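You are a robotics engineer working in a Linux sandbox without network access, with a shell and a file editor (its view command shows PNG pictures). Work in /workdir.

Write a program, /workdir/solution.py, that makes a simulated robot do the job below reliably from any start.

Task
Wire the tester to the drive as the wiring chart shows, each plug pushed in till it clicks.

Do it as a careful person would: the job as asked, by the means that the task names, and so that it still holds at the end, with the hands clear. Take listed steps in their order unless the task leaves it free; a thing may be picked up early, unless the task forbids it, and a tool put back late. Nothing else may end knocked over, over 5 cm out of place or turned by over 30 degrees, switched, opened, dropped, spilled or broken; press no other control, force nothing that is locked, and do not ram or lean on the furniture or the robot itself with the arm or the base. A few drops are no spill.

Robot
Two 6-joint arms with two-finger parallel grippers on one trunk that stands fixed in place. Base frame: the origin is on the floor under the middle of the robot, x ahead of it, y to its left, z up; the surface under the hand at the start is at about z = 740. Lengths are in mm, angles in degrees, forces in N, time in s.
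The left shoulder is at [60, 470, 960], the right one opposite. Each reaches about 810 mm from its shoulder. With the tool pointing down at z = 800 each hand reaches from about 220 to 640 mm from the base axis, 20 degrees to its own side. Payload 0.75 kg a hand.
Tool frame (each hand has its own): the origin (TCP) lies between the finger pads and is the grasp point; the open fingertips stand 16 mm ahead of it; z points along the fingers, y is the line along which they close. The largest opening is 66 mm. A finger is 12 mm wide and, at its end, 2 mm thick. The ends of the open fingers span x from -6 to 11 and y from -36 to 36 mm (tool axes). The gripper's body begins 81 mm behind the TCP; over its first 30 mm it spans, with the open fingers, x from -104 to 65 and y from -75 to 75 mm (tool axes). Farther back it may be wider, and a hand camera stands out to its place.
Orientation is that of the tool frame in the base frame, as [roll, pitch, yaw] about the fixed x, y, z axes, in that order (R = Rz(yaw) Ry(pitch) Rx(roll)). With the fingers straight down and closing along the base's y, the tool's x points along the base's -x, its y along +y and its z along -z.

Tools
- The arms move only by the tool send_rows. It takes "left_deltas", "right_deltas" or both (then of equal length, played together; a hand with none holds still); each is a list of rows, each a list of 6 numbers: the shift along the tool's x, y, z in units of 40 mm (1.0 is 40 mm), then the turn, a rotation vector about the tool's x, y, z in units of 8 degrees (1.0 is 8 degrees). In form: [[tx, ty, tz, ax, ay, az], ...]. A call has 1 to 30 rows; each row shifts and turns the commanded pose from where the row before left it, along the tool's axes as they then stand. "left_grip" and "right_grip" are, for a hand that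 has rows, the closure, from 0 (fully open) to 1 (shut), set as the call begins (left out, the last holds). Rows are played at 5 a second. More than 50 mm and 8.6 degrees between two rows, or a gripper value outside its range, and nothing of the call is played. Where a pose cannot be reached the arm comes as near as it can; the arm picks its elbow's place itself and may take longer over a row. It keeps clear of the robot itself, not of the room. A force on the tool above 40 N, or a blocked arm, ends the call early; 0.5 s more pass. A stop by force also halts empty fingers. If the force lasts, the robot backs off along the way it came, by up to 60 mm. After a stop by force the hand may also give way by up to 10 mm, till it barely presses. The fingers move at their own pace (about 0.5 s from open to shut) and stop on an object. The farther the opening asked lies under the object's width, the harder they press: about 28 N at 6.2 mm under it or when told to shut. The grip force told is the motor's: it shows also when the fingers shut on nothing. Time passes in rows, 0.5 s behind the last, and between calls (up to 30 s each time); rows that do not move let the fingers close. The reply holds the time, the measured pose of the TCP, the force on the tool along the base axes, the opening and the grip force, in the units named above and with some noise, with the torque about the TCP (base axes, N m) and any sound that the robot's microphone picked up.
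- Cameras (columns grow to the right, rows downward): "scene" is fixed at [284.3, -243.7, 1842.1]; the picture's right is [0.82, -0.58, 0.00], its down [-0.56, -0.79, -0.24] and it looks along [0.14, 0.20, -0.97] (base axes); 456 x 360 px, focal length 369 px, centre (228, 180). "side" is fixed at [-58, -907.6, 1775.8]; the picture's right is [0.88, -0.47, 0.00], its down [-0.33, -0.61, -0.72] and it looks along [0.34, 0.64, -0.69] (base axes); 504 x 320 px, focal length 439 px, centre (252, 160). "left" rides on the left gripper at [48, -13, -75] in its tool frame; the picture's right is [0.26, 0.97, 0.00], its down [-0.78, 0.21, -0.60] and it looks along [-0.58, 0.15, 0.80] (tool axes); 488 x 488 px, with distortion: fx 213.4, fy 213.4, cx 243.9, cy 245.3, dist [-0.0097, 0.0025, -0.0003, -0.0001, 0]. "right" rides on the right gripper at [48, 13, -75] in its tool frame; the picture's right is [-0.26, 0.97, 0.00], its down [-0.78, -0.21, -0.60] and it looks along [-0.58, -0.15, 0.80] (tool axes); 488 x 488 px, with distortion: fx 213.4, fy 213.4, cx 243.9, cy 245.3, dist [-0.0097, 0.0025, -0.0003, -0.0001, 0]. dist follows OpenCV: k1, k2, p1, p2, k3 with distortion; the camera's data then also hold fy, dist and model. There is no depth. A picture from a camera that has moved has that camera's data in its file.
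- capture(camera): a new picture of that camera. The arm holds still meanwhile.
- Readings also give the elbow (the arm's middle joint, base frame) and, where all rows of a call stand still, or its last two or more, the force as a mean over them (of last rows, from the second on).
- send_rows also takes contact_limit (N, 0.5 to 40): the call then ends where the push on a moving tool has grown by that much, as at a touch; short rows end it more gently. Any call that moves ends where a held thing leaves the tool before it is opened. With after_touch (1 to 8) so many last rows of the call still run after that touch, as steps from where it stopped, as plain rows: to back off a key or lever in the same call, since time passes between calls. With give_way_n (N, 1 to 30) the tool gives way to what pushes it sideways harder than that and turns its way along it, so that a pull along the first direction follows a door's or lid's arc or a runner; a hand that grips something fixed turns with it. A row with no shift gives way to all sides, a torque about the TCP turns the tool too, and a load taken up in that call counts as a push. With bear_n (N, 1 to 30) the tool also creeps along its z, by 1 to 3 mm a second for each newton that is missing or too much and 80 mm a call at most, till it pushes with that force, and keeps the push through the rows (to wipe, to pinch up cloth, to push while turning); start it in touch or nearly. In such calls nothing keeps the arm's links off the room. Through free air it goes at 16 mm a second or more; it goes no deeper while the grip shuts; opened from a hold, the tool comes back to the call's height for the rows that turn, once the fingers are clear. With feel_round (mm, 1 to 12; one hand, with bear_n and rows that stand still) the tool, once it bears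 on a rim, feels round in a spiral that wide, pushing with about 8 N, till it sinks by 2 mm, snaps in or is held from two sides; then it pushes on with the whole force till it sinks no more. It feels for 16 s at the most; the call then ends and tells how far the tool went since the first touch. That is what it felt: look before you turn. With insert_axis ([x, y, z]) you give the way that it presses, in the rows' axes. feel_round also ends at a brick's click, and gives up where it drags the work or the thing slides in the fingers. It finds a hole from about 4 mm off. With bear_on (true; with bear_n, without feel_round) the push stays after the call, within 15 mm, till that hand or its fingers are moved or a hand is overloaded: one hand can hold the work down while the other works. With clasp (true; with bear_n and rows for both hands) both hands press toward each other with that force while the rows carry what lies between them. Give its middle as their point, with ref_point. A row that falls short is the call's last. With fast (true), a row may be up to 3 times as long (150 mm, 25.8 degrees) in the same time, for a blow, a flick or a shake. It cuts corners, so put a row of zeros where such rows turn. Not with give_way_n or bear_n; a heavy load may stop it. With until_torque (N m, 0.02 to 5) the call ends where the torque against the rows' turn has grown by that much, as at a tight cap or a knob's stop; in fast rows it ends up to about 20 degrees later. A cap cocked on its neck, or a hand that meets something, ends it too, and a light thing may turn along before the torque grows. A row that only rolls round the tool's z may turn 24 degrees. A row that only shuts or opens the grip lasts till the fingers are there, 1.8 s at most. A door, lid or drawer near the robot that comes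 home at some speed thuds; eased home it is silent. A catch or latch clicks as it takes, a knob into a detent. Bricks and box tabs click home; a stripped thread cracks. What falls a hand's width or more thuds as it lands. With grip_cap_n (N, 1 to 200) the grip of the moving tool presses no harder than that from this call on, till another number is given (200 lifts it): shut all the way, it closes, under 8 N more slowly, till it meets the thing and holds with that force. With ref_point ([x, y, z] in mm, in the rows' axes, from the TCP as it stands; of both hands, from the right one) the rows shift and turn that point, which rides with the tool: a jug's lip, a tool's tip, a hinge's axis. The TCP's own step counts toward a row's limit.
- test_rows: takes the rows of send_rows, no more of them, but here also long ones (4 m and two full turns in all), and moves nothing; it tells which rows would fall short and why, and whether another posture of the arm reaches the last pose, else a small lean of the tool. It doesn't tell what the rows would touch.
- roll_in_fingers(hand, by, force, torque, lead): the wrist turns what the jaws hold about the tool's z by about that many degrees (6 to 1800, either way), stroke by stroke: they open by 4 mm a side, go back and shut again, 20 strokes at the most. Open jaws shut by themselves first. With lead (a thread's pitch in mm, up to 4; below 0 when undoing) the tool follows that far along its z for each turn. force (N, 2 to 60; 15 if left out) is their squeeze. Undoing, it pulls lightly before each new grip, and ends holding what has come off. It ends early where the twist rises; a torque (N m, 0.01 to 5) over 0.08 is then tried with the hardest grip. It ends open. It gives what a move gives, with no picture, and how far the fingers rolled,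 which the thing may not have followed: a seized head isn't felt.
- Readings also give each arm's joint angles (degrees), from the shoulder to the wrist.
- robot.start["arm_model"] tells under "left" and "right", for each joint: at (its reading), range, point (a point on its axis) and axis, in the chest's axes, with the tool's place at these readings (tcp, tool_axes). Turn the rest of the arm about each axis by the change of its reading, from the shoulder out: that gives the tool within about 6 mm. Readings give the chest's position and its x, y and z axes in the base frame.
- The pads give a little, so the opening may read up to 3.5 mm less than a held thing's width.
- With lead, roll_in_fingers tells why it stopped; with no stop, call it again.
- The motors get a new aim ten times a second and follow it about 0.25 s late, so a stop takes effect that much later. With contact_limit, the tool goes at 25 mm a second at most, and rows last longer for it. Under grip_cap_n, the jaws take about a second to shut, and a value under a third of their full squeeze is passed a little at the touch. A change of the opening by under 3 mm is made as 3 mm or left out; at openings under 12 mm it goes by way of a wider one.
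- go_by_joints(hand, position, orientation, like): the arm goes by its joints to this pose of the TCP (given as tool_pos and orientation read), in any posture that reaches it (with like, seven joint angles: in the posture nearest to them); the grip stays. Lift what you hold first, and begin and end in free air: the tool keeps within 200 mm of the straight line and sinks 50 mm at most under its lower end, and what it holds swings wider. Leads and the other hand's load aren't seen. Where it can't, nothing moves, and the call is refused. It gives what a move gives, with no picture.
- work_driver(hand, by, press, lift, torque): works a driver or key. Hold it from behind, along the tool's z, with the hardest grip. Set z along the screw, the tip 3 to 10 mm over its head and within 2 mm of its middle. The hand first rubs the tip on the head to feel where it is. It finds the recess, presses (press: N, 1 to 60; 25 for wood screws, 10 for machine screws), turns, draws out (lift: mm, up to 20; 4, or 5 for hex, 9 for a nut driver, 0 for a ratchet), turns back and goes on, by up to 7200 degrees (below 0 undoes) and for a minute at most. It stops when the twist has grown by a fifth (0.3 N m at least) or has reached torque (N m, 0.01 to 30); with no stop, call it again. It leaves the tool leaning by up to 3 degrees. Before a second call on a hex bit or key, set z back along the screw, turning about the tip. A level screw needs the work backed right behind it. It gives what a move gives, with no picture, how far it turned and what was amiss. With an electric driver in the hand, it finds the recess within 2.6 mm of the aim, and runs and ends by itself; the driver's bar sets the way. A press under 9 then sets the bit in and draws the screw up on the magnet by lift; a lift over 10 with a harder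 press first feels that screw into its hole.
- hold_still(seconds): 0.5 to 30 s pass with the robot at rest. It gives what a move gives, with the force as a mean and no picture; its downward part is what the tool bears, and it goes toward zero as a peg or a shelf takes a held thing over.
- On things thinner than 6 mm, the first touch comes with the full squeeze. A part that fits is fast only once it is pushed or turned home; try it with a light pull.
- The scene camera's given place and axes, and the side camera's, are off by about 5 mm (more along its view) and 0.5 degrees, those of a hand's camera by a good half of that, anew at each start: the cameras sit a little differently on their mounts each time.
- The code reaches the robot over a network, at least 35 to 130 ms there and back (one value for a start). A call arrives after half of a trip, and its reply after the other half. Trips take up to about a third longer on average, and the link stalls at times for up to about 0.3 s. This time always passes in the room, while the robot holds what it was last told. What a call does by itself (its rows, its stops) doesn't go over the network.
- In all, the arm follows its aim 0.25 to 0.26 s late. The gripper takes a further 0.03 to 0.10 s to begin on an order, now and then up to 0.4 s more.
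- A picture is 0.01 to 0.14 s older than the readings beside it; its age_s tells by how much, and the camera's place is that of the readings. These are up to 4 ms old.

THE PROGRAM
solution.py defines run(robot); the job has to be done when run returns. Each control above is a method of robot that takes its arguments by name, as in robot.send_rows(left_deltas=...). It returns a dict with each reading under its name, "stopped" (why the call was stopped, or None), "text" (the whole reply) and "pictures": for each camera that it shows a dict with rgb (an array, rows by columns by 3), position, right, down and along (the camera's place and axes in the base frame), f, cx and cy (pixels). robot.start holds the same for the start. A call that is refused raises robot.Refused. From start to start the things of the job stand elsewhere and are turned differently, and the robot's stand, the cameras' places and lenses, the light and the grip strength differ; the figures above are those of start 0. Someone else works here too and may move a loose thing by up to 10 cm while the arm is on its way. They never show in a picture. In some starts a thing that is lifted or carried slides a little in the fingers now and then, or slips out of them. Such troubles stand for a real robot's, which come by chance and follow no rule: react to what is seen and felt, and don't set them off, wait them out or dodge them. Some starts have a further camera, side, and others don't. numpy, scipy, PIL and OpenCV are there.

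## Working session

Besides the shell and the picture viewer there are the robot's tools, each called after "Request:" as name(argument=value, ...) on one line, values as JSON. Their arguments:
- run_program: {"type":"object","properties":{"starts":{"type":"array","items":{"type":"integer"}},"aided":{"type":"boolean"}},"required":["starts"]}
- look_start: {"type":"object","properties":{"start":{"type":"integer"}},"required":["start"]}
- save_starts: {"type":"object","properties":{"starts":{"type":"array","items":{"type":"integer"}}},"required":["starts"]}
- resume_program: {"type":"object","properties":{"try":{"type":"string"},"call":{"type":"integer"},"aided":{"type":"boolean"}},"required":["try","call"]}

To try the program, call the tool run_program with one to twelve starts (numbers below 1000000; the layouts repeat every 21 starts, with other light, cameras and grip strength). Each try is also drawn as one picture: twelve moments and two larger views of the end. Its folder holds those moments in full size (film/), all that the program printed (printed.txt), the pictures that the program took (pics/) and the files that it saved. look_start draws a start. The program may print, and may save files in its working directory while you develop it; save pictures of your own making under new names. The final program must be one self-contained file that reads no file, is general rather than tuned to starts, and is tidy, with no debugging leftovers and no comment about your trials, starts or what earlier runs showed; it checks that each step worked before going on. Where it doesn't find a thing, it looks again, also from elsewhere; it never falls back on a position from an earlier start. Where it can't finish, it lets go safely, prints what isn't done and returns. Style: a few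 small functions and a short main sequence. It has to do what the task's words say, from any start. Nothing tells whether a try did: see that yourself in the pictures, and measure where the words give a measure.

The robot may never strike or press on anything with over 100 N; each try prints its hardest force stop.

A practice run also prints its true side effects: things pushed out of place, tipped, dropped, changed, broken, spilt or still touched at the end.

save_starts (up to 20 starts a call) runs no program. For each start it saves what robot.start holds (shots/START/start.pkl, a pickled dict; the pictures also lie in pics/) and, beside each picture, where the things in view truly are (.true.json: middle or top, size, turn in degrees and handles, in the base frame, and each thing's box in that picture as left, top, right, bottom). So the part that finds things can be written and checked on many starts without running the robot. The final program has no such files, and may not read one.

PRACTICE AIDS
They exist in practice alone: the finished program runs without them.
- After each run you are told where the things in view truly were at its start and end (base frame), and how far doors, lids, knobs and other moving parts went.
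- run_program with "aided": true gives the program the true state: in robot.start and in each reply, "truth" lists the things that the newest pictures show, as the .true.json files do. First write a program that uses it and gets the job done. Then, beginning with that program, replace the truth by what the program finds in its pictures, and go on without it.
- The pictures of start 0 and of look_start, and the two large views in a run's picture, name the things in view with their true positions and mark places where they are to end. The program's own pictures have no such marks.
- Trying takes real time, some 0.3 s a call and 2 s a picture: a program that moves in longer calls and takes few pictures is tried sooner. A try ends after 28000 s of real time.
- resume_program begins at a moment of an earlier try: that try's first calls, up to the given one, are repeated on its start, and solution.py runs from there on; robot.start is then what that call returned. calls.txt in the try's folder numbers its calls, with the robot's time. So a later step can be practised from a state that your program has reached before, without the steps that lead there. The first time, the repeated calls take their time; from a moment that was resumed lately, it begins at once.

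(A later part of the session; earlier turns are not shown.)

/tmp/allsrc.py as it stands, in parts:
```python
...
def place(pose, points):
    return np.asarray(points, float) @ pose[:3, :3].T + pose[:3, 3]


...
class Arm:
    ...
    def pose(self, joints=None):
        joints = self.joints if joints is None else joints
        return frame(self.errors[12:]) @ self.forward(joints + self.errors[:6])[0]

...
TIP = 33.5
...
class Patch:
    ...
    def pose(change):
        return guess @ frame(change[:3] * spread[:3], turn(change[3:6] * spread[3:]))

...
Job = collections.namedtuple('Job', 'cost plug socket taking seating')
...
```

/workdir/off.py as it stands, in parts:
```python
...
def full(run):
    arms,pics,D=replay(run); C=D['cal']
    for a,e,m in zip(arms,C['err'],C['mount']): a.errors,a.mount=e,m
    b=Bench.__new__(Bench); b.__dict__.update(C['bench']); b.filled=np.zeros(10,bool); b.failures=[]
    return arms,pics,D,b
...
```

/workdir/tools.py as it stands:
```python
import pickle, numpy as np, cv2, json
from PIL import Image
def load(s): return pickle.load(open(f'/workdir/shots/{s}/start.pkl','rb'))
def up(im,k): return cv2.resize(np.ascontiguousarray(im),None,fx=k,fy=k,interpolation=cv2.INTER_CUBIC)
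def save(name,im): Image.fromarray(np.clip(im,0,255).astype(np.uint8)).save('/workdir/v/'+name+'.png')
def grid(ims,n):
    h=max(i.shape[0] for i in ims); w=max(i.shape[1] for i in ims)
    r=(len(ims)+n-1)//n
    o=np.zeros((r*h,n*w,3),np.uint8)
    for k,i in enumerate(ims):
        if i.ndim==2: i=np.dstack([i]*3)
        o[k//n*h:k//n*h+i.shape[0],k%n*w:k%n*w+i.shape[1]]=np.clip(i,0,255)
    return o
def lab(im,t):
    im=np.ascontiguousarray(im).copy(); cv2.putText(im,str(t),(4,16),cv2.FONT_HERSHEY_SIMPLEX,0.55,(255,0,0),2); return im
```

Request:
run_program(starts=[0,1,6,9,16,19], aided=true)

```text
start 0: the program ran to its end; ended at 863 s after 542 calls; force stops 1, the hardest at 40 N; side effects: none; picture: runs/021_start0/film.png
truly, at the start (base frame, mm): black lead middle [236.0, 20.0, 743.0]; black plug middle [239.0, 327.0, 747.0], turned -180.0 degrees; black plug middle [233.0, -288.0, 747.0], turned -180.0 degrees; purple lead middle [357.0, -129.0, 743.0]; purple plug middle [363.0, 178.0, 747.0], turned 179.0 degrees; purple plug middle [350.0, -437.0, 747.0], turned -2.0 degrees; orange lead middle [398.0, -107.0, 743.0]; orange plug middle [398.0, 200.0, 747.0], turned -180.0 degrees; orange plug middle [398.0, -415.0, 747.0], turned 0.0 degrees; yellow lead middle [451.0, -27.0, 743.0]; yellow plug middle [461.0, 280.0, 747.0], turned 179.0 degrees; yellow plug middle [441.0, -334.0, 747.0], turned -2.0 degrees; green lead middle [480.0, -100.0, 743.0]; green plug middle [490.0, 207.0, 747.0], turned 179.0 degrees; green plug middle [470.0, -408.0, 747.0], turned -2.0 degrees
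truly, at the end (base frame, mm): black lead middle [375.0, -8.0, 760.0]; black plug middle [527.0, 120.0, 785.0], turned -86.0 degrees; black plug middle [527.0, -136.0, 785.0], turned -85.0 degrees; purple lead middle [379.0, -73.0, 758.0]; purple plug middle [527.0, 37.0, 785.0], turned -96.0 degrees; purple plug middle [527.0, -220.0, 785.0], turned -116.0 degrees; orange lead middle [418.0, -6.0, 757.0]; orange plug middle [527.0, 204.0, 785.0], turned 78.0 degrees; orange plug middle [527.0, -178.0, 786.0], turned -85.0 degrees; yellow lead middle [416.0, -100.0, 756.0]; yellow plug middle [527.0, 78.0, 784.0], turned -68.0 degrees; yellow plug middle [527.0, -304.0, 785.0], turned -107.0 degrees; green lead middle [427.0, -53.0, 755.0]; green plug middle [527.0, 162.0, 784.0], turned 79.0 degrees; green plug middle [527.0, -262.0, 784.0], turned 121.0 degrees
filled 10 jobs 10 pushes 14 ok 10 events 1 real 829

start 1: the program ran to its end; ended at 1049 s after 657 calls; force stops 1, the hardest at 40 N; side effects: none; picture: runs/021_start1/film.png
truly, at the start (base frame, mm): black lead middle [225.0, -228.0, 743.0]; black plug middle [208.0, 79.0, 747.0], turned -176.0 degrees; black plug middle [242.0, -535.0, 747.0], turned -176.0 degrees; purple lead middle [339.0, -109.0, 743.0]; purple plug middle [366.0, 197.0, 747.0], turned 177.0 degrees; purple plug middle [316.0, -416.0, 747.0], turned -5.0 degrees; orange lead middle [373.0, -279.0, 744.0]; orange plug middle [470.0, 3.0, 752.0], turned 136.0 degrees; orange plug middle [355.0, -584.0, 747.0], turned 0.0 degrees; yellow lead middle [402.0, -249.0, 743.0]; yellow plug middle [410.0, 59.0, 747.0], turned 179.0 degrees; yellow plug middle [394.0, -556.0, 747.0], turned -2.0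 degrees; green lead middle [471.0, -114.0, 743.0]; green plug middle [471.0, 193.0, 747.0], turned -179.0 degrees; green plug middle [471.0, -422.0, 747.0], turned -1.0 degrees
truly, at the end (base frame, mm): black lead middle [326.0, -167.0, 760.0]; black plug middle [477.0, -30.0, 785.0], turned -89.0 degrees; black plug middle [477.0, -287.0, 785.0], turned -86.0 degrees; purple lead middle [335.0, -212.0, 758.0]; purple plug middle [477.0, -113.0, 785.0], turned -92.0 degrees; purple plug middle [477.0, -370.0, 785.0], turned -154.0 degrees; orange lead middle [366.0, -159.0, 757.0]; orange plug middle [477.0, 54.0, 786.0], turned -122.0 degrees; orange plug middle [477.0, -328.0, 785.0], turned -91.0 degrees; yellow lead middle [356.0, -262.0, 757.0]; yellow plug middle [477.0, -72.0, 785.0], turned -89.0 degrees; yellow plug middle [477.0, -454.0, 785.0], turned -83.0 degrees; green lead middle [426.0, -171.0, 755.0]; green plug middle [477.0, 12.0, 785.0], turned 91.0 degrees; green plug middle [477.0, -411.0, 785.0], turned 87.0 degrees
filled 10 jobs 11 pushes 21 ok 10 events 2 real 1023

start 6: the program ran to its end; ended at 958 s after 550 calls; force stops 0; side effects: none; picture: runs/021_start6/film.png
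truly, at the start (base frame, mm): black lead middle [205.0, -33.0, 743.0]; black plug middle [208.0, 274.0, 747.0], turned -180.0 degrees; black plug middle [202.0, -341.0, 747.0], turned -180.0 degrees; purple lead middle [358.0, -243.0, 743.0]; purple plug middle [364.0, 64.0, 747.0], turned -178.0 degrees; purple plug middle [353.0, -551.0, 747.0], turned -2.0 degrees; orange lead middle [311.0, -111.0, 743.0]; orange plug middle [283.0, 195.0, 747.0], turned -174.0 degrees; orange plug middle [297.0, -415.0, 747.0], turned -18.0 degrees; yellow lead middle [420.0, -55.0, 743.0]; yellow plug middle [383.0, 249.0, 747.0], turned -175.0 degrees; yellow plug middle [461.0, -359.0, 747.0], turned 7.0 degrees; green lead middle [422.0, -198.0, 744.0]; green plug middle [412.0, 109.0, 748.0], turned -96.0 degrees; green plug middle [440.0, -505.0, 747.0], turned 2.0 degrees
truly, at the end (base frame, mm): black lead middle [327.0, -92.0, 761.0]; black plug middle [477.0, 20.0, 786.0], turned -94.0 degrees; black plug middle [477.0, -236.0, 785.0], turned -89.0 degrees; purple lead middle [376.0, -231.0, 758.0]; purple plug middle [477.0, -64.0, 785.0], turned 84.0 degrees; purple plug middle [477.0, -320.0, 786.0], turned -61.0 degrees; orange lead middle [349.0, -92.0, 757.0]; orange plug middle [477.0, 104.0, 785.0], turned -107.0 degrees; orange plug middle [477.0, -278.0, 785.0], turned 101.0 degrees; yellow lead middle [387.0, -184.0, 757.0]; yellow plug middle [477.0, -22.0, 785.0], turned -90.0 degrees; yellow plug middle [477.0, -404.0, 784.0], turned 93.0 degrees; green lead middle [364.0, -157.0, 757.0]; green plug middle [477.0, 62.0, 785.0], turned -85.0 degrees; green plug middle [477.0, -362.0, 785.0], turned -132.0 degrees
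filled 10 jobs 11 pushes 13 ok 10 events 0 real 902

start 9: the program ran to its end; ended at 908 s after 535 calls; force stops 0; side effects: none; picture: runs/021_start9/film.png
truly, at the start (base frame, mm): black lead middle [233.0, 88.0, 743.0]; black plug middle [204.0, 394.0, 747.0], turned -174.0 degrees; black plug middle [262.0, -218.0, 747.0], turned -174.0 degrees; purple lead middle [411.0, -84.0, 744.0]; purple plug middle [418.0, 221.0, 748.0], turned -103.0 degrees; purple plug middle [393.0, -388.0, 747.0], turned -175.0 degrees; orange lead middle [333.0, 36.0, 743.0]; orange plug middle [314.0, 342.0, 747.0], turned -176.0 degrees; orange plug middle [351.0, -271.0, 747.0], turned 3.0 degrees; yellow lead middle [407.0, 90.0, 744.0]; yellow plug middle [387.0, 395.0, 747.0], turned -177.0 degrees; yellow plug middle [474.0, -204.0, 748.0], turned -65.0 degrees; green lead middle [445.0, 29.0, 743.0]; green plug middle [425.0, 336.0, 747.0], turned -176.0 degrees; green plug middle [466.0, -278.0, 747.0], turned 0.0 degrees; wiring chart middle [764.0, 14.0, 913.0], turned -89.0 degrees
truly, at the end (base frame, mm): black lead middle [327.0, 59.0, 759.0]; black plug middle [477.0, 170.0, 785.0], turned -90.0 degrees; black plug middle [477.0, -86.0, 785.0], turned -90.0 degrees; purple lead middle [372.0, -66.0, 758.0]; purple plug middle [477.0, 86.0, 785.0], turned 89.0 degrees; purple plug middle [477.0, -170.0, 786.0], turned -71.0 degrees; orange lead middle [349.0, 56.0, 756.0]; orange plug middle [477.0, 254.0, 784.0], turned -62.0 degrees; orange plug middle [477.0, -128.0, 785.0], turned -143.0 degrees; yellow lead middle [372.0, -27.0, 756.0]; yellow plug middle [477.0, 128.0, 785.0], turned -87.0 degrees; yellow plug middle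 [477.0, -254.0, 784.0], turned -116.0 degrees; green lead middle [376.0, 1.0, 752.0]; green plug middle [477.0, 212.0, 784.0], turned 79.0 degrees; green plug middle [466.0, -269.0, 748.0], turned -165.0 degrees
filled 10 jobs 11 pushes 11 ok 10 events 1 real 913

start 16: the program ran to its end; ended at 1134 s after 696 calls; force stops 0; side effects: none; picture: runs/021_start16/film.png
truly, at the start (base frame, mm): black lead middle [298.0, 28.0, 744.0]; black plug middle [380.0, 316.0, 747.0], turned -10.0 degrees; black plug middle [181.0, -239.0, 748.0], turned 175.0 degrees; purple lead middle [278.0, -69.0, 743.0]; purple plug middle [283.0, 238.0, 747.0], turned 180.0 degrees; purple plug middle [274.0, -377.0, 747.0], turned -3.0 degrees; orange lead middle [339.0, -164.0, 744.0]; orange plug middle [255.0, 127.0, 748.0], turned -65.0 degrees; orange plug middle [367.0, -470.0, 747.0], turned 3.0 degrees; yellow lead middle [401.0, -97.0, 743.0]; yellow plug middle [395.0, 210.0, 747.0], turned -179.0 degrees; yellow plug middle [406.0, -405.0, 747.0], turned 1.0 degrees; green lead middle [472.0, -156.0, 743.0]; green plug middle [466.0, 152.0, 747.0], turned -178.0 degrees; green plug middle [479.0, -463.0, 747.0], turned 1.0 degrees
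truly, at the end (base frame, mm): black lead middle [378.0, 3.0, 765.0]; black plug middle [476.0, 71.0, 786.0], turned 147.0 degrees; black plug middle [477.0, -186.0, 784.0], turned 95.0 degrees; purple lead middle [346.0, -102.0, 758.0]; purple plug middle [477.0, -14.0, 785.0], turned -89.0 degrees; purple plug middle [477.0, -270.0, 785.0], turned -89.0 degrees; orange lead middle [362.0, -58.0, 761.0]; orange plug middle [477.0, 153.0, 784.0], turned -88.0 degrees; orange plug middle [477.0, -228.0, 785.0], turned 88.0 degrees; yellow lead middle [359.0, -120.0, 750.0]; yellow plug middle [408.0, 50.0, 749.0], turned -114.0 degrees; yellow plug middle [477.0, -353.0, 785.0], turned 84.0 degrees; green lead middle [393.0, -112.0, 753.0]; green plug middle [477.0, 112.0, 784.0], turned -76.0 degrees; green plug middle [477.0, -312.0, 785.0], turned 90.0 degrees
filled 10 jobs 15 pushes 16 ok 10 events 2 real 1134

start 19: the program ran to its end; ended at 1413 s after 891 calls; force stops 0; side effects: none; picture: runs/021_start19/film.png
truly, at the start (base frame, mm): black lead middle [205.0, 16.0, 743.0]; black plug middle [229.0, 323.0, 747.0], turned 176.0 degrees; black plug middle [181.0, -290.0, 747.0], turned 176.0 degrees; purple lead middle [288.0, -101.0, 743.0]; purple plug middle [273.0, 206.0, 747.0], turned -177.0 degrees; purple plug middle [303.0, -408.0, 747.0], turned 2.0 degrees; orange lead middle [338.0, -141.0, 743.0]; orange plug middle [333.0, 166.0, 747.0], turned -179.0 degrees; orange plug middle [343.0, -449.0, 747.0], turned 1.0 degrees; yellow lead middle [433.0, -9.0, 743.0]; yellow plug middle [471.0, 292.0, 747.0], turned 175.0 degrees; yellow plug middle [388.0, -306.0, 747.0], turned -1.0 degrees; green lead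 middle [432.0, -152.0, 744.0]; green plug middle [418.0, 155.0, 747.0], turned 2.0 degrees; green plug middle [447.0, -459.0, 747.0], turned -98.0 degrees
truly, at the end (base frame, mm): black lead middle [252.0, -27.0, 750.0]; black plug middle [477.0, 70.0, 784.0], turned 64.0 degrees; black plug middle [182.0, -289.0, 748.0], turned -111.0 degrees; purple lead middle [329.0, -123.0, 757.0]; purple plug middle [477.0, -14.0, 785.0], turned -90.0 degrees; purple plug middle [477.0, -270.0, 784.0], turned -161.0 degrees; orange lead middle [366.0, -50.0, 756.0]; orange plug middle [477.0, 154.0, 784.0], turned 61.0 degrees; orange plug middle [477.0, -228.0, 785.0], turned -95.0 degrees; yellow lead middle [391.0, -137.0, 756.0]; yellow plug middle [477.0, 28.0, 785.0], turned -80.0 degrees; yellow plug middle [477.0, -354.0, 785.0], turned 59.0 degrees; green lead middle [400.0, -111.0, 755.0]; green plug middle [477.0, 112.0, 785.0], turned 89.0 degrees; green plug middle [477.0, -312.0, 785.0], turned 87.0 degrees
Not done: socket 1 from the left on the drive has no plug.
filled 9 jobs 18 pushes 17 ok 9 events 0 real 1247
```

```bash
cd /workdir; grep -n -A9 "green s8" runs/021_start9/trace.txt | cut -c1-220; grep -n '!!' runs/021_start*/trace.txt | cut -c1-200; grep JOB runs/021_start9/trace.txt | cut -c1-120; echo; grep -A12 "yellow s3" runs/021_start16/trace.txt | cut -c1-220;  grep JOB runs/021_start16/trace.txt | cut -c1-120
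```

```text
58:JOB call 425 green s8 cost 4.0 ('right', 13, 24) ('right', 13, 0) at [ 461.9 -272.7  749.2] [-91.1  -0. ] loose 3
59-  hover [-2.6 -1.7  0. ] h7.4 [-90.9  -0. ] 0.99 true-est [ 6.8  4.  -1.2] tilt 90
60-  hover [-1.9 -2.5 -1.1] h6.3 [-91.5  -1.4] 0.98 true-est [ 6.1  4.7 -0.2] tilt 90
61-  grip w 13.3 33.5 hold [ 1.  15.  13.3] y-0.5 err [-0.  -0.7  1.1]
62-  sight hold [ 0.6 -0.2 -0.2] y-0.4 0.95 mouth [-0.  -0.2 -0.4] true-est [ 5.7  6.3 -1.1] tilt 89
63-  touch [-3.8  1.6  0.6] [-0.8 -0.5 -0.4] [ 1.  -0.  -0.4]
64-   push True 4:3.1 6:4.9 8:5.8 10:6.8 12:7.7 14:8.4 16:12.4 [12.4 -0.8  1. ] [-21.2  -3.9  -0. ]
65-JOB call 467 yellow s9 cost 8.0 ('right', 28, 24) ('right', 28, -12) at [ 448.5 -203.3  749.2] [-40.7  -0. ] loose 2
66-  hover [-1.7 -0.   0. ] h7.4 [-40.8  -0. ] 0.97 true-est [ 6.5  5.6 -1.2] tilt 89
67-  hover [-1.6 -0.  -0.2] h7.2 [-40.7   0.9] 0.96 true-est [ 6.5  5.6 -1. ] tilt 89
runs/021_start0/trace.txt:36:   !! call 283 stopped in row 3 (left hand): the force on the tool passed its limit at 40 N (the readings are from after the stop); the commanded pose is now the measured 
runs/021_start1/trace.txt:61:   !! call 391 stopped in row 4 (right hand): the held thing left the tool; the commanded pose is now the measured one
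runs/021_start1/trace.txt:69:   !! call 435 stopped in row 3 (left hand): the force on the tool passed its limit at 40 N (the readings are from after the stop); the commanded pose is now the measured 
runs/021_start16/trace.txt:8:   !! call 121 stopped in row 4 (left hand): the held thing left the tool; the commanded pose is now the measured one
runs/021_start16/trace.txt:77:   !! call 542 heard: pop
runs/021_start9/trace.txt:68:   !! call 474 heard: pop
JOB call 96 purple s4 cost 1.4 ('left', 13, -12) ('left', 13, 0) at [419.5 210.4 749.2] [87.5 -0. ] loose 10
JOB call 137 green s1 cost 0.9 ('left', 13, 0) ('left', 13, 0) at [429.2 324.4 749.2] [92.9 -0. ] loose 9
JOB call 175 yellow s3 cost 0.7 ('left', 13, 0) ('left', 13, 0) at [392.4 383.5 749.2] [90.6 -0. ] loose 8
JOB call 216 orange s6 cost 0.6 ('right', 13, 0) ('right', 13, 0) at [ 346.1 -271.2  749.2] [-88.2  -0. ] loose 7
JOB call 257 orange s0 cost 0.7 ('left', 13, 0) ('left', 13, 0) at [320.9 330.7 749.2] [96. -0.] loose 6
JOB call 302 black s5 cost 1.0 ('right', 13, 0) ('right', 13, 0) at [ 259.  -216.6  749.2] [-85.5  -0. ] loose 5
JOB call 326 black s2 cost 3.6 ('left', 13, 24) ('left', 13, 0) at [210.7 384.7 749.2] [94.9 -0. ] loose 5
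JOB call 384 black s5 cost 2.2 ('right', 13, -12) ('right', 13, 0) at [ 253.8 -215.4  749.2] [-86.  -0.] loose 4
JOB call 425 green s8 cost 4.0 ('right', 13, 24) ('right', 13, 0) at [ 461.9 -272.7  749.2] [-91.1  -0. ] loose 3
JOB call 467 yellow s9 cost 8.0 ('right', 28, 24) ('right', 28, -12) at [ 448.5 -203.3  749.2] [-40.7  -0. ] loose 2
JOB call 507 purple s7 cost 0.9 ('right', 13, 0) ('right', 13, 0) at [ 389.3 -387.8  749.2] [-102.2   -0. ] loose 1

JOB call 181 yellow s3 cost 1.0 ('left', 20, 0) ('left', 20, 0) at [392.3 195.1 747.9] [95.4 -0. ] loose 5
  hover [-1.1 -0.2  0. ] h7.4 [95.1 -0. ] 0.99 true-est [ 6.1 -1.4  0.1] tilt 90
  hover [-0.7  0.3 -1. ] h6.4 [95.   0.1] 0.98 true-est [ 5.7 -1.9  1.1] tilt 90
  grip w 13.4 33.2 hold [ 0.9 11.4 20.3] y-1.0 err [-0.9  0.7  0.3]
  sight hold [ 0.5 -0.2 -1. ] y0.8 0.94 mouth [-0.   0.6  0.3] true-est [ 6.4 -4.5  0.1] tilt 91
  touch [-3.9 -0.6 -0.8] [-0.5 -0.2  0. ] [-0.1  0.  -0. ]
   push True 4:2.5 6:4.1 8:4.8 10:5.6 12:6.1 14:10.0 [10.   0.8 -0.3] [-24.2  12.5   2.2]
JOB call 222 green s8 cost 4.8 ('right', 20, 24) ('right', 20, -12) at [ 473.5 -408.8  747.9] [-74.8  -0. ] loose 8
  hover [0.2 0.2 0. ] h7.4 [-75.  -0.] 0.99 true-est [-1.7 -6.1  0.1] tilt 90
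  hover [ 0.7 -0.1 -0.6] h6.8 [-75.1   0.3] 0.98 true-est [-2.1 -5.8  0.7] tilt 90
  grip w 13.7 33.3 hold [-1.6 15.8 19.9] y-3.2 err [2.2 2.3 1.1]
  sight hold [ 1.2 -0.  -0. ] y0.5 0.96 mouth [-0.   0.2 -0.3] true-est [ 0.5 -4.8 -0.5] tilt 91
  touch [-3.8  1.3  0.7] [ 0.1  1.2 -0.3] [ 0.1  1.2 -0.3]
JOB call 96 green s1 cost 3.6 ('left', 13, -24) ('left', 13, 0) at [460.6 149.  747.9] [92. -0.] loose 8
JOB call 141 yellow s9 cost 0.8 ('right', 13, 0) ('right', 13, 0) at [ 408.6 -396.9  747.9] [-88.8  -0. ] loose 10
JOB call 181 yellow s3 cost 1.0 ('left', 20, 0) ('left', 20, 0) at [392.3 195.1 747.9] [95.4 -0. ] loose 5
JOB call 222 green s8 cost 4.8 ('right', 20, 24) ('right', 20, -12) at [ 473.5 -408.8  747.9] [-74.8  -0. ] loose 8
JOB call 264 orange s6 cost 0.7 ('right', 13, 0) ('right', 13, 0) at [ 369.9 -462.   747.9] [-86.6  -0. ] loose 5
JOB call 307 purple s7 cost 0.9 ('right', 13, 0) ('right', 13, 0) at [ 276.6 -367.3  747.9] [-90.6  -0. ] loose 6
JOB call 347 purple s4 cost 1.2 ('left', 20, 0) ('left', 20, -12) at [280.4 231.7 747.9] [92.7 -0. ] loose 2
JOB call 424 orange s0 cost 3.3 ('left', 13, 24) ('left', 13, 0) at [252.9 126.8 747.9] [133.8  -0. ] loose 2
JOB call 466 green s1 cost 3.9 ('left', 28, 12) ('left', 28, 0) at [477.8 121.9 747.9] [ 2.6 -0. ] loose 1
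JOB call 486 black s5 cost 20.0 None None at [572.4 -44.7 747.9] [-2.3 -0. ] loose 3
JOB call 513 green s1 cost 6.6 ('left', 28, 12) ('left', 28, 0) at [484.3 121.4 747.9] [ 3. -0.] loose 1
JOB call 533 green s1 cost 0.0 None None at [477.6 122.6 747.9] [ 3.3 -0. ] loose 1
JOB call 560 black s2 cost 0.8 ('left', 20, 0) ('left', 20, 0) at [375.2 314.4 747.9] [83.7 -0. ] loose 3
JOB call 599 green s1 cost 3.2 ('left', 36, 0) ('left', 36, 0) at [377.6 113.9 747.9] [26.6 -0. ] loose 1
JOB call 652 black s5 cost 3.3 ('right', 20, -12) ('right', 20, 0) at [ 220.  -175.1  747.9] [-120.7   -0. ] loose 1
```

```bash
cd /workdir && cat > /tmp/a.py <<'E'
from off import *
for run,name in (('021_start9','green plug'),('021_start16','yellow plug')):
    D=pickle.load(open(f'runs/{run}/log.pkl','rb')); last={}
    for n,(nm,k,r) in enumerate(D['log']):
        for l in r['text'].split('\n'):
            if l.startswith('heard'): print('   ',n+1,l)
        if nm=='capture':
            for t in r.get('truth') or []:
                if t['name']==name and (t['centre'][1]<-100)==(run[-1]=='9'):
                    c=np.array(t['centre'])
                    if np.abs(c-last.get(0,0)).max()>3: print(n+1,c,t['tilt'])
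                    last[0]=c
E
./py /tmp/a.py
```

```text
4 [ 466. -278.  747.] 90
    118 heard: snap
148 [ 466. -273.  748.] 90
    158 heard: snap
    197 heard: snap
    238 heard: snap
    283 heard: snap
    365 heard: snap
    406 heard: snap
436 [ 436. -212.  786.] 89
    448 heard: snap
455 [ 477. -212.  785.] 90
471 [ 477. -211.  780.] 102
    474 heard: pop
478 [ 465. -270.  748.] 90
    490 heard: snap
    530 heard: snap
4 [395. 210. 747.] 90
152 [397. 197. 748.] 90
    164 heard: snap
192 [439.  27. 784.] 91
    203 heard: snap
210 [477.  28. 785.] 91
    245 heard: snap
    288 heard: snap
    330 heard: snap
    405 heard: snap
    447 heard: snap
    542 heard: pop
548 [406.  46. 749.] 85
    582 heard: snap
    633 heard: snap
    691 heard: snap
```

```bash
cd /workdir && sed -n '2,9p;62,110p' runs/021_start16/trace.txt | cut -c1-190; echo; sed -n '55,72p' runs/021_start1/trace.txt | cut -c1-190;  sed -n '30,38p' runs/021_start0/trace.txt | cut -c1-190
```

```text
JOB call 96 green s1 cost 3.6 ('left', 13, -24) ('left', 13, 0) at [460.6 149.  747.9] [92. -0.] loose 8
  hover [-0.7  0.9  0. ] h7.4 [91.5 -0. ] 0.99 true-est [ 6.2 -1.4 -0.9] tilt 90
  hover [-0.4  1.1 -0.6] h6.8 [91.8  0.2] 0.96 true-est [ 5.9 -1.6 -0.3] tilt 90
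  grip w 13.4 32.9 hold [-1.9 16.4 13. ] y1.3 err [ 0.6 -2.3  2. ]
  sight hold [ 1.5 -0.2 -0.4] y0.8 0.95 mouth [-0.   0.5 -0.4] true-est [ 7.2 -5.  -0.4] tilt 90
  touch [-3.5 -0.4  0.3] [-1.3 -0.1  0.1] [-0.  -0.3  0.2]
   !! call 121 stopped in row 4 (left hand): the held thing left the tool; the commanded pose is now the measured one
   push False 4:3.2 6:4.4 8:4.7 10:4.8 12:5.8 14:5.9 16:6.2 18:7.6 20:27.8 [27.8  5.  10.5] [-22.7   5.1   2.8]
  hover [-1.6 -0.7  0. ] h7.4 [133.1  -0. ] 0.99 true-est [ 5.1 -0.7  0.1] tilt 90
  hover [-1.5 -0.7  0.1] h7.5 [133.3   0. ] 0.99 true-est [ 5.  -0.7 -0. ] tilt 90
  grip w 13.4 32.6 hold [-0.8 15.5 13.1] y-0.7 err [ 0.5 -0.9  1.2]
  sight hold [ 1.5 -0.4 -0.8] y0.9 0.96 mouth [-0.   0.1 -0.3] true-est [ 6.8 -5.1  0.8] tilt 91
  touch [-4.7 -0.7 -0.3] [-1.7 -0.6 -0.5] [ 1.  -0.3 -0.3]
   push True 4:2.7 6:3.3 8:5.1 10:6.2 12:6.6 14:7.2 16:11.4 [11.4  1.2 -0.4] [-21.6   5.5   1.2]
JOB call 466 green s1 cost 3.9 ('left', 28, 12) ('left', 28, 0) at [477.8 121.9 747.9] [ 2.6 -0. ] loose 1
  hover [3.8 0.4 0. ] h7.4 [ 2.8 -0. ] -0.00 true-est [-13.1 -11.5  36.1] tilt 93
JOB call 486 black s5 cost 20.0 None None at [572.4 -44.7 747.9] [-2.3 -0. ] loose 3
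  lead 0 inf None None
no job [1 0 0 1 1 0 1 1 1 1]
JOB call 513 green s1 cost 6.6 ('left', 28, 12) ('left', 28, 0) at [484.3 121.4 747.9] [ 3. -0.] loose 1
  hover [4.  0.4 0. ] h7.4 [ 2.8 -0. ] -0.02 true-est [-19.8 -11.   36.1] tilt 93
JOB call 533 green s1 cost 0.0 None None at [477.6 122.6 747.9] [ 3.3 -0. ] loose 1
  lead 14 3.35672831567907 ('left', 0) [372.9  58.3 743. ]
   !! call 542 heard: pop
  drawn True 4.3
JOB call 560 black s2 cost 0.8 ('left', 20, 0) ('left', 20, 0) at [375.2 314.4 747.9] [83.7 -0. ] loose 3
  hover [-3.2 -0.9  0. ] h7.4 [84.7 -0. ] 0.74 true-est [ 9.7 -0.   0.1] tilt 90
  hover [-1.1 -0.7  0. ] h7.4 [84.1 -0. ] 0.80 true-est [ 7.5 -0.2  0.1] tilt 90
  grip w 13.4 33.5 hold [ 0.4 11.4 20. ] y-0.3 err [-0.3  0.4  0.1]
  sight hold [-0.1 -0.   0.1] y0.3 0.93 mouth [-0.   0.3  0.1] true-est [ 7.6 -4.5 -1.4] tilt 91
  touch [-4.9 -0.7  0.1] [-1.5 -0.6  0.2] [-0.2 -0.4  0.3]
   push True 4:1.2 6:3.5 8:4.3 10:4.7 12:5.0 14:9.1 [ 9.1  0.3 -0. ] [-22.1   9.1   2.1]
JOB call 599 green s1 cost 3.2 ('left', 36, 0) ('left', 36, 0) at [377.6 113.9 747.9] [26.6 -0. ] loose 1
  hover [ 0.9 -0.1  0. ] h7.4 [25.4 -0. ] 0.73 true-est [ 3.3 -3.2  0.1] tilt 90
  hover [-1.3 -0.1  1.5] h8.9 [24.8  2.1] 0.95 true-est [ 5.5 -3.2 -1.3] tilt 90
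  grip w 13.7 33.1 hold [ 0.7 14.1 36.2] y-0.1 err [0.1 0.1 1. ]
  sight hold [ 2.3 -0.9 -0.7] y0.6 0.91 mouth None true-est [ 7.  -4.6 -0.3] tilt 91
  touch [-4.1  0.8  0.5] [-2.2 -1.8  0.9] [-1.9 -2.1 -0.2]
   push False 4:-1.5 6:-1.4 8:-1.3 [-1.3 -2.  -1.6] [-15.8   3.    4.6]
  sight hold [-0.   0.  -2.1] y0.7 0.90 mouth None true-est [ 7.4 -4.3 -0.2] tilt 96
  touch [-5.2 -2.2 -0.9] [-0.9  0.8 -0.4] [-0.4  0.5 -0.4]
   push True 4:2.7 6:4.0 8:4.9 10:5.5 12:6.1 14:9.7 [ 9.7  1.2 -0.7] [-20.7   4.8   2.8]
JOB call 652 black s5 cost 3.3 ('right', 20, -12) ('right', 20, 0) at [ 220.  -175.1  747.9] [-120.7   -0. ] loose 1
  hover [ 3.1 -0.7  0. ] h7.4 [-117.9   -0. ] 0.70 true-est [-5.5 -2.1  0.1] tilt 90
  hover [ 2.6 -0.1  0. ] h7.4 [-119.6   -0. ] 0.71 true-est [-4.8 -2.8  0.1] tilt 90
  grip w 13.4 32.7 hold [ 0.2 12.7 20.1] y-1.0 err [ 0.5 -0.7 -0.8]
  sight hold [-1.9  0.4 -0.9] y-0.0 0.90 mouth [-0.   0.2  0.2] true-est [ 2.7 -2.8 -1. ] tilt 91
  touch [-3.5 -0.2 -0. ] [-2.3  0.5 -0.1] [ 0.6  0.3 -1.2]
   push False 4:3.5 6:4.3 8:4.6 10:4.9 12:5.0 14:5.4 16:5.8 [ 5.8  0.8 -4.3] [-28.5  -8.3   5.1]
  sight hold [ 0.4 -0.6 -1.8] y0.1 0.91 mouth [-0.   0.4  0. ] true-est [ 3.  -3.1 -0.5] tilt 96
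  touch [-4.6  0.2 -0.6] [-2.1  0.5 -0.2] [ 0.6 -0.1 -1. ]
   push True 4:2.7 6:4.7 8:5.2 10:5.7 12:5.9 14:6.1 16:10.0 [10.  -0.1 -0. ] [-20.5  -3.1   0.4]

   push False 4:1.4 6:1.7 8:1.9 [ 1.9  1.8 -0.5] [-16.3  -7.2   4.5]
  sight hold [-0.1  1.   2.5] y0.6 0.91 mouth [ 0.   0.8 -0.5] true-est [-1.  -0.8  0.1] tilt 75
  touch [-3.7  0.   0.5] [-1.7 -0.6  0.3] [1.4 0.5 0.3]
   push False 4:2.2 6:2.2 8:2.3 [ 2.3  0.3 -0.2] [-13.9  -5.9   4.8]
  sight hold [-0.1  0.8  2.7] y0.4 0.93 mouth [ 0.   0.7 -0.5] true-est [-2.3 -1.1  0.2] tilt 76
  touch [-4.1  1.4  0.1] [-1.1 -0.2 -1.1] [ 2.7 -0.5  0.5]
   !! call 391 stopped in row 4 (right hand): the held thing left the tool; the commanded pose is now the measured one
   push False 4:2.9 6:3.0 8:3.1 10:3.2 12:31.3 [ 31.3 -26.5   4.4] [-12.3  -5.5   2.8]
JOB call 409 green s1 cost 4.2 ('left', 13, -24) ('left', 13, -12) at [475.3 131.1 748.2] [88.8 -0. ] loose 5
  hover [-1.  1.  0.] h7.4 [88. -0.] 0.99 true-est [-0.4  3.4 -0.2] tilt 90
  hover [-0.6  1.2 -0.7] h6.7 [88.2 -0.2] 0.99 true-est [-0.8  3.2  0.5] tilt 90
  grip w 13.3 32.9 hold [ 0.  15.2 13. ] y0.9 err [ 0.3 -0.2  1.1]
  sight hold [ 1.2 -0.3 -0.3] y0.9 0.94 mouth [ 0.   0.3 -0.2] true-est [ 0.8  0.8 -1. ] tilt 90
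  touch [-4.6 -0.9  1. ] [-1.3  0.3 -0.8] [-0.8 -0.3 -1. ]
   !! call 435 stopped in row 3 (left hand): the force on the tool passed its limit at 40 N (the readings are from after the stop); the commanded pose is now the measured one
   push False 4:-0.6 6:2.9 8:4.7 10:5.9 12:6.2 14:6.6 16:7.0 18:7.2 20:7.4 22:7.4 [ 7.4 -0.3 -3. ] [-36.4  20.7   3.3]
  sight hold [ 0.9 -0.3 -1.2] y0.9 0.93 mouth [ 0.   0.6 -0.3] true-est [ 1.   0.1 -0.3] tilt 95
  touch [-4.3  0.8 -0.6] [-2.   0.   0.1] [ 0.   0.1 -0.9]
JOB call 256 orange s0 cost 0.8 ('left', 13, 0) ('left', 13, 0) at [396.5 196.4 747.7] [91.1 -0. ] loose 6
  hover [-0.1  0.8  0. ] h7.4 [90.9 -0. ] 0.99 true-est [ 1.6 -0.7 -0.7] tilt 90
  hover [-0.2  0.8  0.1] h7.5 [91.1 -0.2] 0.99 true-est [ 1.7 -0.7 -0.8] tilt 90
  grip w 13.5 27.7 hold [ 0.5  9.3 13.3] y-0.4 err [-0.5  0.7 -1. ]
  sight hold [ 1.1 -0.2 -0.3] y0.2 0.95 mouth [-0.   0.3 -0.1] true-est [ 3.2 -3.2 -1. ] tilt 90
  touch [-4.1 -0.1 -1.1] [-1.2  0.1  0.9] [0.9 0.2 0.5]
   !! call 283 stopped in row 3 (left hand): the force on the tool passed its limit at 40 N (the readings are from after the stop); the commanded pose is now the measured one
   push False 4:3.9 6:5.4 8:6.0 10:6.2 12:6.3 14:6.5 16:7.5 18:7.8 20:9.2 22:11.0 24:13.2 [13.2 -0.2 -3.1] [-37.9   7.8   3.3]
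  sight hold [ 5.5 -1.3 -1.5] y0.4 0.97 mouth [-0.   0.3 -0.1] true-est [ 2.4 -3.5  0.4] tilt 93
```

```bash
cd /workdir && cat > exp/pushes.py <<'E'
from off import *
def pushes(run):
    arms,pics,D,b=full(run); out=[]
    for n in D['notes']:
        if n[1]=='job': job=Job(*n[2])
        if n[1] in('touch','push'):
            arm=arms[job.taking[0]=='right']; f,j,H,aim=n[2:]
            if n[1]=='touch' and f==16: cur=dict(run=run,job=job,touch=[],push=[],ok=False,H=H,call=n[0]); out.append(cur)
            P=arm.pose(j)@H; t=(place(P,(TIP,0,0))-aim[:3,3]); ax=P[:3,0]; r=D['log'][n[0]-1][2]
            F=r.get(arm.side+'_mean force',r[arm.side+'_ft_force'])
            cur[n[1]].append([f,*t,np.degrees(ax[1]),np.degrees(ax[2]),*F,r[arm.side+'_grip_width']])
            if 'snap' in r['text']: cur['ok']=True
    return out
if __name__=='__main__':
    A=[p for r in sys.argv[1:] for p in pushes(r)]
    pickle.dump([{**p,'job':tuple(p['job'])} for p in A],open('/tmp/pushes.pkl','wb'))
E
./py exp/pushes.py 021_start{0,1,6,9,16,19}; cat > /tmp/a.py <<'E'
from off import *
A=pickle.load(open('/tmp/pushes.pkl','rb')); np.set_printoptions(precision=1)
for p in A:
    j=Job(*p['job']); a=np.array(p['push'])
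    if len(a)==0: continue
    k=-2 if p['ok'] and len(a)>1 else -1
    print(p['run'][4:],j.taking[0][0],j.socket,'t%d r%d/%d'%(j.taking[1],j.taking[2],j.seating[2]),'hz%.0f'%p['H'][2,3],'OK ' if p['ok'] else 'no ',int(a[-1,0]),'pre',np.array(p['touch'])[3,1:4],'last',a[k,1:4],a[k,4:6],a[k,6:9].round())
E
./py /tmp/a.py
```

```text
start0 r 9 t13 r0/0 hz10 OK  12 pre [-0.2  0.8 -0.1] last [ 6.7  0.9 -0.4] [ 0.4 -0.1] [-21.  -3.   4.]
start0 r 8 t13 r0/0 hz11 OK  12 pre [-1.4 -1.2 -0.2] last [ 6.3  0.5 -0.5] [0.6 0. ] [-24.  -6.   4.]
start0 l 1 t6 r-12/0 hz11 OK  14 pre [-2.4 -0.5 -0.6] last [ 6.3  0.  -0.5] [ 0.1 -0.2] [-25.   8.   4.]
start0 l 3 t20 r0/0 hz11 OK  14 pre [-1.1  0.1 -0.3] last [ 7.   0.3 -0.8] [ 0.3 -0.3] [-21.   8.   3.]
start0 l 0 t13 r0/0 hz9 no  24 pre [-1.2  0.1  0.9] last [13.2 -0.2 -3.1] [0.2 0.3] [-38.   8.   3.]
start0 l 0 t13 r0/0 hz8 OK  14 pre [-0.7  0.   0.9] last [ 7.2  0.4 -0.9] [0.3 0. ] [-25.   7.   4.]
start0 r 6 t13 r0/0 hz11 OK  12 pre [-1.8  1.  -0.1] last [ 7.7  0.  -0.6] [ 0.9 -0.3] [-23.  -8.   3.]
start0 l 4 t20 r0/-12 hz11 OK  18 pre [-1.6 -1.6 -0.2] last [8.3 1.1 0.4] [0.2 0.3] [-26.   9.   1.]
start0 r 7 t13 r0/0 hz10 OK  14 pre [-1.2 -0.6 -0.1] last [ 6.   0.6 -0.5] [ 1.1 -0.1] [-23.  -5.   2.]
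start0 r 5 t13 r-12/0 hz13 no  8 pre [-1.2 -0.4  0.4] last [-0.8  1.  -3.9] [ 0.8 -0.2] [-21.  -8.   2.]
start0 r 5 t13 r-12/0 hz13 no  8 pre [-1.1  0.7 -1.1] last [-0.7  2.  -3.1] [ 0.7 -0.3] [-12.  -1.   5.]
start0 r 5 t13 r-12/0 hz13 no  8 pre [-1.2  0.3  0.9] last [-1.   2.6 -1.5] [ 0.5 -0.4] [-19.  -6.   2.]
start0 r 5 t13 r-12/0 hz12 OK  14 pre [-1.1 -0.1 -0. ] last [ 6.2  0.1 -0.7] [0.4 0.1] [-28. -11.   2.]
start0 l 2 t13 r12/0 hz13 OK  14 pre [ 0.4 -2.1  0.7] last [ 7.4  0.7 -0. ] [ 0.3 -0. ] [-17.   3.   4.]
start1 r 8 t13 r24/0 hz15 OK  16 pre [-1.5 -0.3 -0.7] last [ 7.4 -0.2  0.4] [-0.4  0.1] [-25.  -0.   1.]
start1 r 9 t13 r0/0 hz11 OK  16 pre [-0.3 -0.1  0.3] last [ 8.1 -0.4 -0.4] [-0.5  0.1] [-26.   1.   2.]
start1 r 0 t28 r0/12 hz11 OK  16 pre [-0.  -1.4  0.2] last [ 8.7  0.4 -0. ] [-0.1 -0.1] [-26. -18.   3.]
start1 r 6 t13 r0/0 hz11 OK  16 pre [-0.6 -0.7 -0.1] last [ 7.3 -0.2 -0.4] [-0.2  0.4] [-21.  -2.   2.]
start1 r 7 t13 r0/0 hz10 OK  12 pre [-1.6 -0.2  0. ] last [ 7.2 -0.1 -1.2] [-0.4 -0.1] [-24.  -2.   6.]
start1 r 3 t20 r-12/0 hz18 no  8 pre [-1.4 -0.6 -0.2] last [-0.5  2.3 -1.1] [ 0.1 -0.5] [-20. -12.   4.]
start1 r 3 t20 r-12/0 hz19 no  8 pre [-0.8  0.8 -0.4] last [0.6 2.3 0.4] [-0.5 -0.4] [-15.  -5.   4.]
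start1 r 3 t20 r-12/0 hz20 no  8 pre [-1.1 -1.8 -0. ] last [1.5 1.6 0.7] [-0.2 -0. ] [-17.  -9.   4.]
start1 r 3 t20 r-12/0 hz20 no  8 pre [-1.3  1.6 -0.5] last [ 1.   1.3 -0.6] [-0.3 -0.1] [-17.  -9.   4.]
start1 r 3 t20 r-12/0 hz21 no  8 pre [-1.3  0.3  0.8] last [ 1.9  1.8 -0.5] [-0.1 -0.1] [-16.  -7.   5.]
start1 r 3 t20 r-12/0 hz22 no  8 pre [-1.7 -0.6  0.3] last [ 2.3  0.3 -0.2] [-0.1 -0.1] [-14.  -6.   5.]
start1 r 3 t20 r-12/0 hz23 no  12 pre [-1.1 -0.2 -1.1] last [ 31.3 -26.5   4.4] [-3.5  0.9] [-12.  -6.   3.]
start1 l 1 t13 r-24/-12 hz15 no  22 pre [-1.3  0.3 -0.8] last [ 7.4 -0.3 -3. ] [-0.2 -0.2] [-36.  21.   3.]
start1 l 1 t13 r-24/-12 hz15 OK  16 pre [-2.   0.   0.1] last [ 6.3 -0.1 -1.1] [-0.2 -0.2] [-21.   6.   2.]
start1 l 4 t28 r0/-36 hz11 OK  20 pre [-1.1 -0.5 -0.2] last [ 6.5 -0.  -0.7] [ 0.1 -0.1] [-21.   8.   1.]
start1 r 5 t13 r-12/0 hz12 no  8 pre [-1.4 -0.  -0.3] last [ 0.3  0.4 -2.9] [-0.4 -0.4] [-14.  -1.   5.]
start1 r 5 t13 r-12/0 hz12 no  8 pre [-1.7  0.6  0.2] last [ 0.   0.5 -1. ] [ 0.2 -0.4] [-18.  -3.   7.]
start1 r 5 t13 r-12/0 hz12 no  8 pre [-1.8  0.7 -0.2] last [-0.   0.8 -1.6] [-0.3 -0.4] [-15.  -2.   5.]
start1 r 5 t13 r-12/0 hz12 OK  14 pre [-1.4 -1.6 -0.5] last [ 6.8 -0.8 -1. ] [0.2 0.2] [-22.  -5.   4.]
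start1 r 3 t28 r12/0 hz14 OK  16 pre [-0.5  0.8 -0.2] last [ 6.2  0.8 -0.4] [ 0.3 -0.1] [-22. -10.   1.]
start1 r 2 t20 r12/0 hz13 OK  14 pre [-1.5  0.8  0. ] last [ 6.8 -0.6 -0.6] [-0.1 -0.3] [-20.  -8.   3.]
start6 r 9 t13 r24/0 hz14 OK  14 pre [-0.9 -0.7  0.9] last [ 6.1  0.2 -0.4] [0.5 0.1] [-22.  -1.   4.]
start6 r 8 t13 r0/0 hz11 OK  12 pre [-0.   0.9 -0. ] last [ 7.7  0.1 -0.8] [-0.3  0.1] [-25.  -4.   6.]
start6 r 4 t20 r0/0 hz11 OK  14 pre [-1.6  0.1  0.7] last [ 7.3  0.8 -1.4] [-0.1 -0.2] [-25. -14.   4.]
start6 l 3 t20 r0/-12 hz11 OK  14 pre [-1.3 -1.1 -0.7] last [ 6.1 -1.5  0.1] [-0.4 -0.2] [-25.  15.   3.]
start6 l 1 t13 r0/0 hz12 OK  14 pre [-1.6 -0.8  0.2] last [ 6.8 -1.  -0.4] [-0.3 -0.5] [-27.  15.   3.]
start6 r 7 t13 r0/0 hz10 OK  16 pre [-1.3  0.4 -0.4] last [ 7.1  0.1 -0.3] [-0.5  0. ] [-25.  -3.  -0.]
start6 r 6 t13 r0/0 hz10 OK  12 pre [-1.9 -0.2  0.2] last [ 6.9  0.5 -0.6] [ 0.1 -0.1] [-24.  -6.   5.]
start6 l 0 t13 r0/0 hz10 OK  14 pre [-1.1  0.7  0.4] last [ 6.8 -0.7 -0.2] [-0.2 -0.4] [-18.   5.   3.]
start6 l 2 t13 r24/-12 hz16 OK  16 pre [-1.7 -0.7 -0.8] last [ 6.9 -0.4  0.5] [-0.4 -0.2] [-19.   4.   2.]
start6 r 5 t13 r0/0 hz10 no  8 pre [-0.7  0.8 -0.4] last [ 1.   0.2 -1.1] [-0.1 -0.2] [-14.  -2.   5.]
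start6 r 5 t13 r0/0 hz10 no  8 pre [-1.5  0.6 -0.7] last [ 1.   0.2 -1.9] [-0.  -0.2] [-16.  -3.   3.]
start6 r 5 t13 r0/0 hz10 no  8 pre [-1.4  1.1  0.2] last [ 0.7  2.  -1.7] [-0.3 -0.2] [-16.  -2.   5.]
start6 r 5 t13 r0/0 hz9 OK  14 pre [-0.3  1.2  0.8] last [ 6.7  0.1 -0.6] [-0.1  0.3] [-23.  -7.   4.]
start9 l 4 t13 r-12/0 hz12 OK  14 pre [-1.8  0.6  0.5] last [ 7.1 -0.7 -0.4] [-1.2 -0.3] [-22.   9.   4.]
start9 l 1 t13 r0/0 hz9 OK  12 pre [-0.9  0.4  0.1] last [ 5.8 -0.3 -0.7] [-1.5 -0. ] [-23.   7.   5.]
start9 l 3 t13 r0/0 hz11 OK  14 pre [-0.9 -1.2  0.2] last [ 6.4 -0.3 -0.1] [-1.5 -0.1] [-21.   6.   3.]
start9 r 6 t13 r0/0 hz9 OK  14 pre [-1.9  0.1  0. ] last [ 5.9 -1.   0.2] [-0.7 -0.1] [-20.  -8.   2.]
start9 l 0 t13 r0/0 hz11 OK  22 pre [-0.1  0.7  0.5] last [ 9.5 -0.7 -2.7] [-1.  -0.1] [-34.   6.   6.]
start9 l 2 t13 r24/0 hz15 no  8 pre [-2.7 -2.3 -0.9] last [-2.2 -3.9 -1.4] [-1.  -0.4] [-16.   1.   6.]
start9 l 2 t13 r24/0 hz15 OK  24 pre [-2.3 -0.9  0.1] last [ 8.1 -1.6 -1.5] [-1.1  0.3] [-33.   7.   4.]
start9 r 5 t13 r-12/0 hz12 OK  14 pre [-0.3 -0.8 -0.7] last [ 7.  -0.5 -0.4] [-0.8 -0.4] [-20.  -7.   3.]
start9 r 8 t13 r24/0 hz15 OK  16 pre [-0.8 -0.5 -0.4] last [ 8.4 -0.8 -0.1] [-0.8  0.3] [-23.  -6.   3.]
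start9 r 9 t28 r24/-12 hz14 OK  16 pre [-1.5  0.9  0.1] last [ 6.9 -0.8 -1.3] [-0.8 -0.2] [-23.  -5.   4.]
start9 r 7 t13 r0/0 hz10 OK  16 pre [-0.5 -0.2 -0.6] last [ 7.2 -0.8  0.2] [-0.6 -0.2] [-20.  -5.   3.]
start16 l 1 t13 r-24/0 hz16 no  20 pre [-1.3 -0.1  0.1] last [27.8  5.  10.5] [1.2 2.1] [-23.   5.   3.]
start16 r 9 t13 r0/0 hz10 OK  16 pre [-1.  -0.1 -0.7] last [7.4 0.2 0.2] [ 1.2 -0.2] [-21.  -0.   3.]
start16 l 3 t20 r0/0 hz11 OK  14 pre [-0.5 -0.2  0. ] last [ 6.1  0.8 -0.3] [0.7 0. ] [-19.   8.   3.]
start16 r 8 t20 r24/-12 hz16 OK  16 pre [ 0.1  1.2 -0.3] last [ 6.4  0.7 -0.6] [ 0.9 -0.1] [-23.  -4.   4.]
start16 r 6 t13 r0/0 hz10 OK  18 pre [-0.5 -0.9  0.8] last [7.4 0.7 0.1] [0.7 0.2] [-25.  -5.   0.]
start16 r 7 t13 r0/0 hz12 OK  16 pre [-1.3 -0.3 -0.2] last [7.8 0.9 0.4] [ 1.1 -0.2] [-20.  -2.   4.]
start16 l 4 t20 r0/-12 hz13 no  8 pre [-1.3 -0.7 -0.7] last [-0.9 -1.6 -1.2] [0.7 0.3] [-9. -3.  4.]
start16 l 4 t20 r0/-12 hz13 no  8 pre [-2.6 -1.9  0.7] last [-0.7 -2.6 -2.2] [ 0.8 -0.4] [-20.  12.   4.]
start16 l 4 t20 r0/-12 hz13 no  8 pre [-2.9  0.  -0.8] last [-0.8 -1.4 -3. ] [ 0.8 -0.3] [-18.   9.   4.]
start16 l 4 t20 r0/-12 hz13 OK  14 pre [-1.4  0.1 -0.7] last [ 5.8  1.1 -2. ] [0.4 0.2] [-20.   9.   2.]
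start16 l 0 t13 r24/0 hz15 OK  16 pre [-1.7 -0.6 -0.5] last [ 7.2  1.  -0.5] [0.4 0. ] [-23.   7.   3.]
start16 l 2 t20 r0/0 hz11 OK  14 pre [-1.5 -0.6  0.2] last [ 5.   0.1 -0.2] [0.5 0. ] [-19.   8.   4.]
start16 l 1 t36 r0/0 hz13 no  8 pre [-2.2 -1.8  0.9] last [-1.3 -2.  -1.6] [ 1.  -0.4] [-16.   3.   5.]
start16 l 1 t36 r0/0 hz13 OK  14 pre [-0.9  0.8 -0.4] last [ 6.1  1.2 -0.9] [ 0.7 -0. ] [-24.  10.   5.]
start16 r 5 t20 r-12/0 hz13 no  16 pre [-2.3  0.5 -0.1] last [ 5.8  0.8 -4.3] [ 0.5 -0.1] [-28.  -8.   5.]
start16 r 5 t20 r-12/0 hz12 OK  16 pre [-2.1  0.5 -0.2] last [ 6.1  0.2 -1.2] [ 0.5 -0.2] [-21.  -5.   2.]
start19 l 1 t13 r-12/0 hz13 OK  14 pre [-0.2  0.7 -0.2] last [ 6.3 -0.5  0.1] [-0.5 -0.1] [-20.   7.   3.]
start19 r 9 t13 r0/0 hz10 OK  14 pre [-0.7 -1.4  0.5] last [ 6.5  0.5 -0.5] [ 0.4 -0.2] [-21.  -2.   3.]
start19 l 3 t13 r-12/-12 hz13 OK  14 pre [-2.6 -0.8  0.7] last [ 6.5 -1.2 -0.2] [-0.7 -0.1] [-25.  13.   3.]
start19 r 8 t6 r12/0 hz11 OK  14 pre [-1.   1.4  0.9] last [6.6 0.6 0.1] [ 0.1 -0.2] [-23.  -4.   2.]
start19 l 0 t13 r0/0 hz11 OK  14 pre [-1.4 -0.1 -1.5] last [ 6.3 -1.3 -0.9] [-0.6  0.2] [-21.   5.   3.]
start19 r 6 t13 r0/0 hz12 OK  14 pre [-1.3  0.3  0.7] last [ 6.9  0.7 -0.3] [-0.2 -0.1] [-24.  -7.   4.]
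start19 r 7 t13 r0/0 hz9 OK  14 pre [-1.   0.1  0.7] last [ 6.9  1.  -0.9] [-0.3 -0.2] [-21.  -4.   6.]
start19 l 4 t20 r0/-12 hz12 OK  16 pre [-2.1 -0.6 -0.7] last [ 7.2 -1.5  0.1] [-0.4 -0.3] [-18.   4.   3.]
start19 l 2 t13 r12/0 hz14 no  6 pre [-1.5 -0.  -0.7] last [-1.3 -3.  -3.4] [-0.4 -0.5] [-7. -3.  3.]
start19 l 2 t13 r12/0 hz14 no  18 pre [-2.2  1.   0. ] last [ 9.4 -1.7 -4. ] [-0.4 -0.3] [-33.  14.   5.]
start19 l 2 t13 r12/0 hz13 no  16 pre [ 0.  -0.6  0.3] last [ 5.3 -1.6 -3.8] [-0.5 -0.3] [-23.   6.   4.]
start19 l 2 t13 r12/0 hz12 no  8 pre [-1.  -1.5  0.1] last [-0.3 -3.5 -2.6] [-0.5 -0.1] [-12.   2.   4.]
start19 l 2 t13 r12/0 hz12 no  24 pre [-0.5 -0.8 -0.2] last [ 8.3 -3.9 -1.2] [-0.7  0.1] [-29.   7.   2.]
start19 l 2 t13 r12/0 hz11 no  8 pre [-2.3  0.4 -0.2] last [-0.8 -1.6 -0.8] [-0.3 -0.3] [-20.  10.   3.]
start19 l 2 t13 r12/0 hz11 no  4 pre [-1.2 -1.3  0.3] last [-1.2 -3.  -3.7] [-0.7 -0.1] [-2. -5.  2.]
start19 l 2 t13 r12/0 hz11 no  6 pre [-1.6 -1.   0.7] last [-1.2 -3.8 -1.9] [-0.5 -0.3] [-7. -2.  4.]
start19 l 2 t13 r0/0 hz11 OK  16 pre [-1.8 -2.8 -0. ] last [ 5.7 -1.3  0.1] [-0.8 -0. ] [-21.   5.   3.]
```

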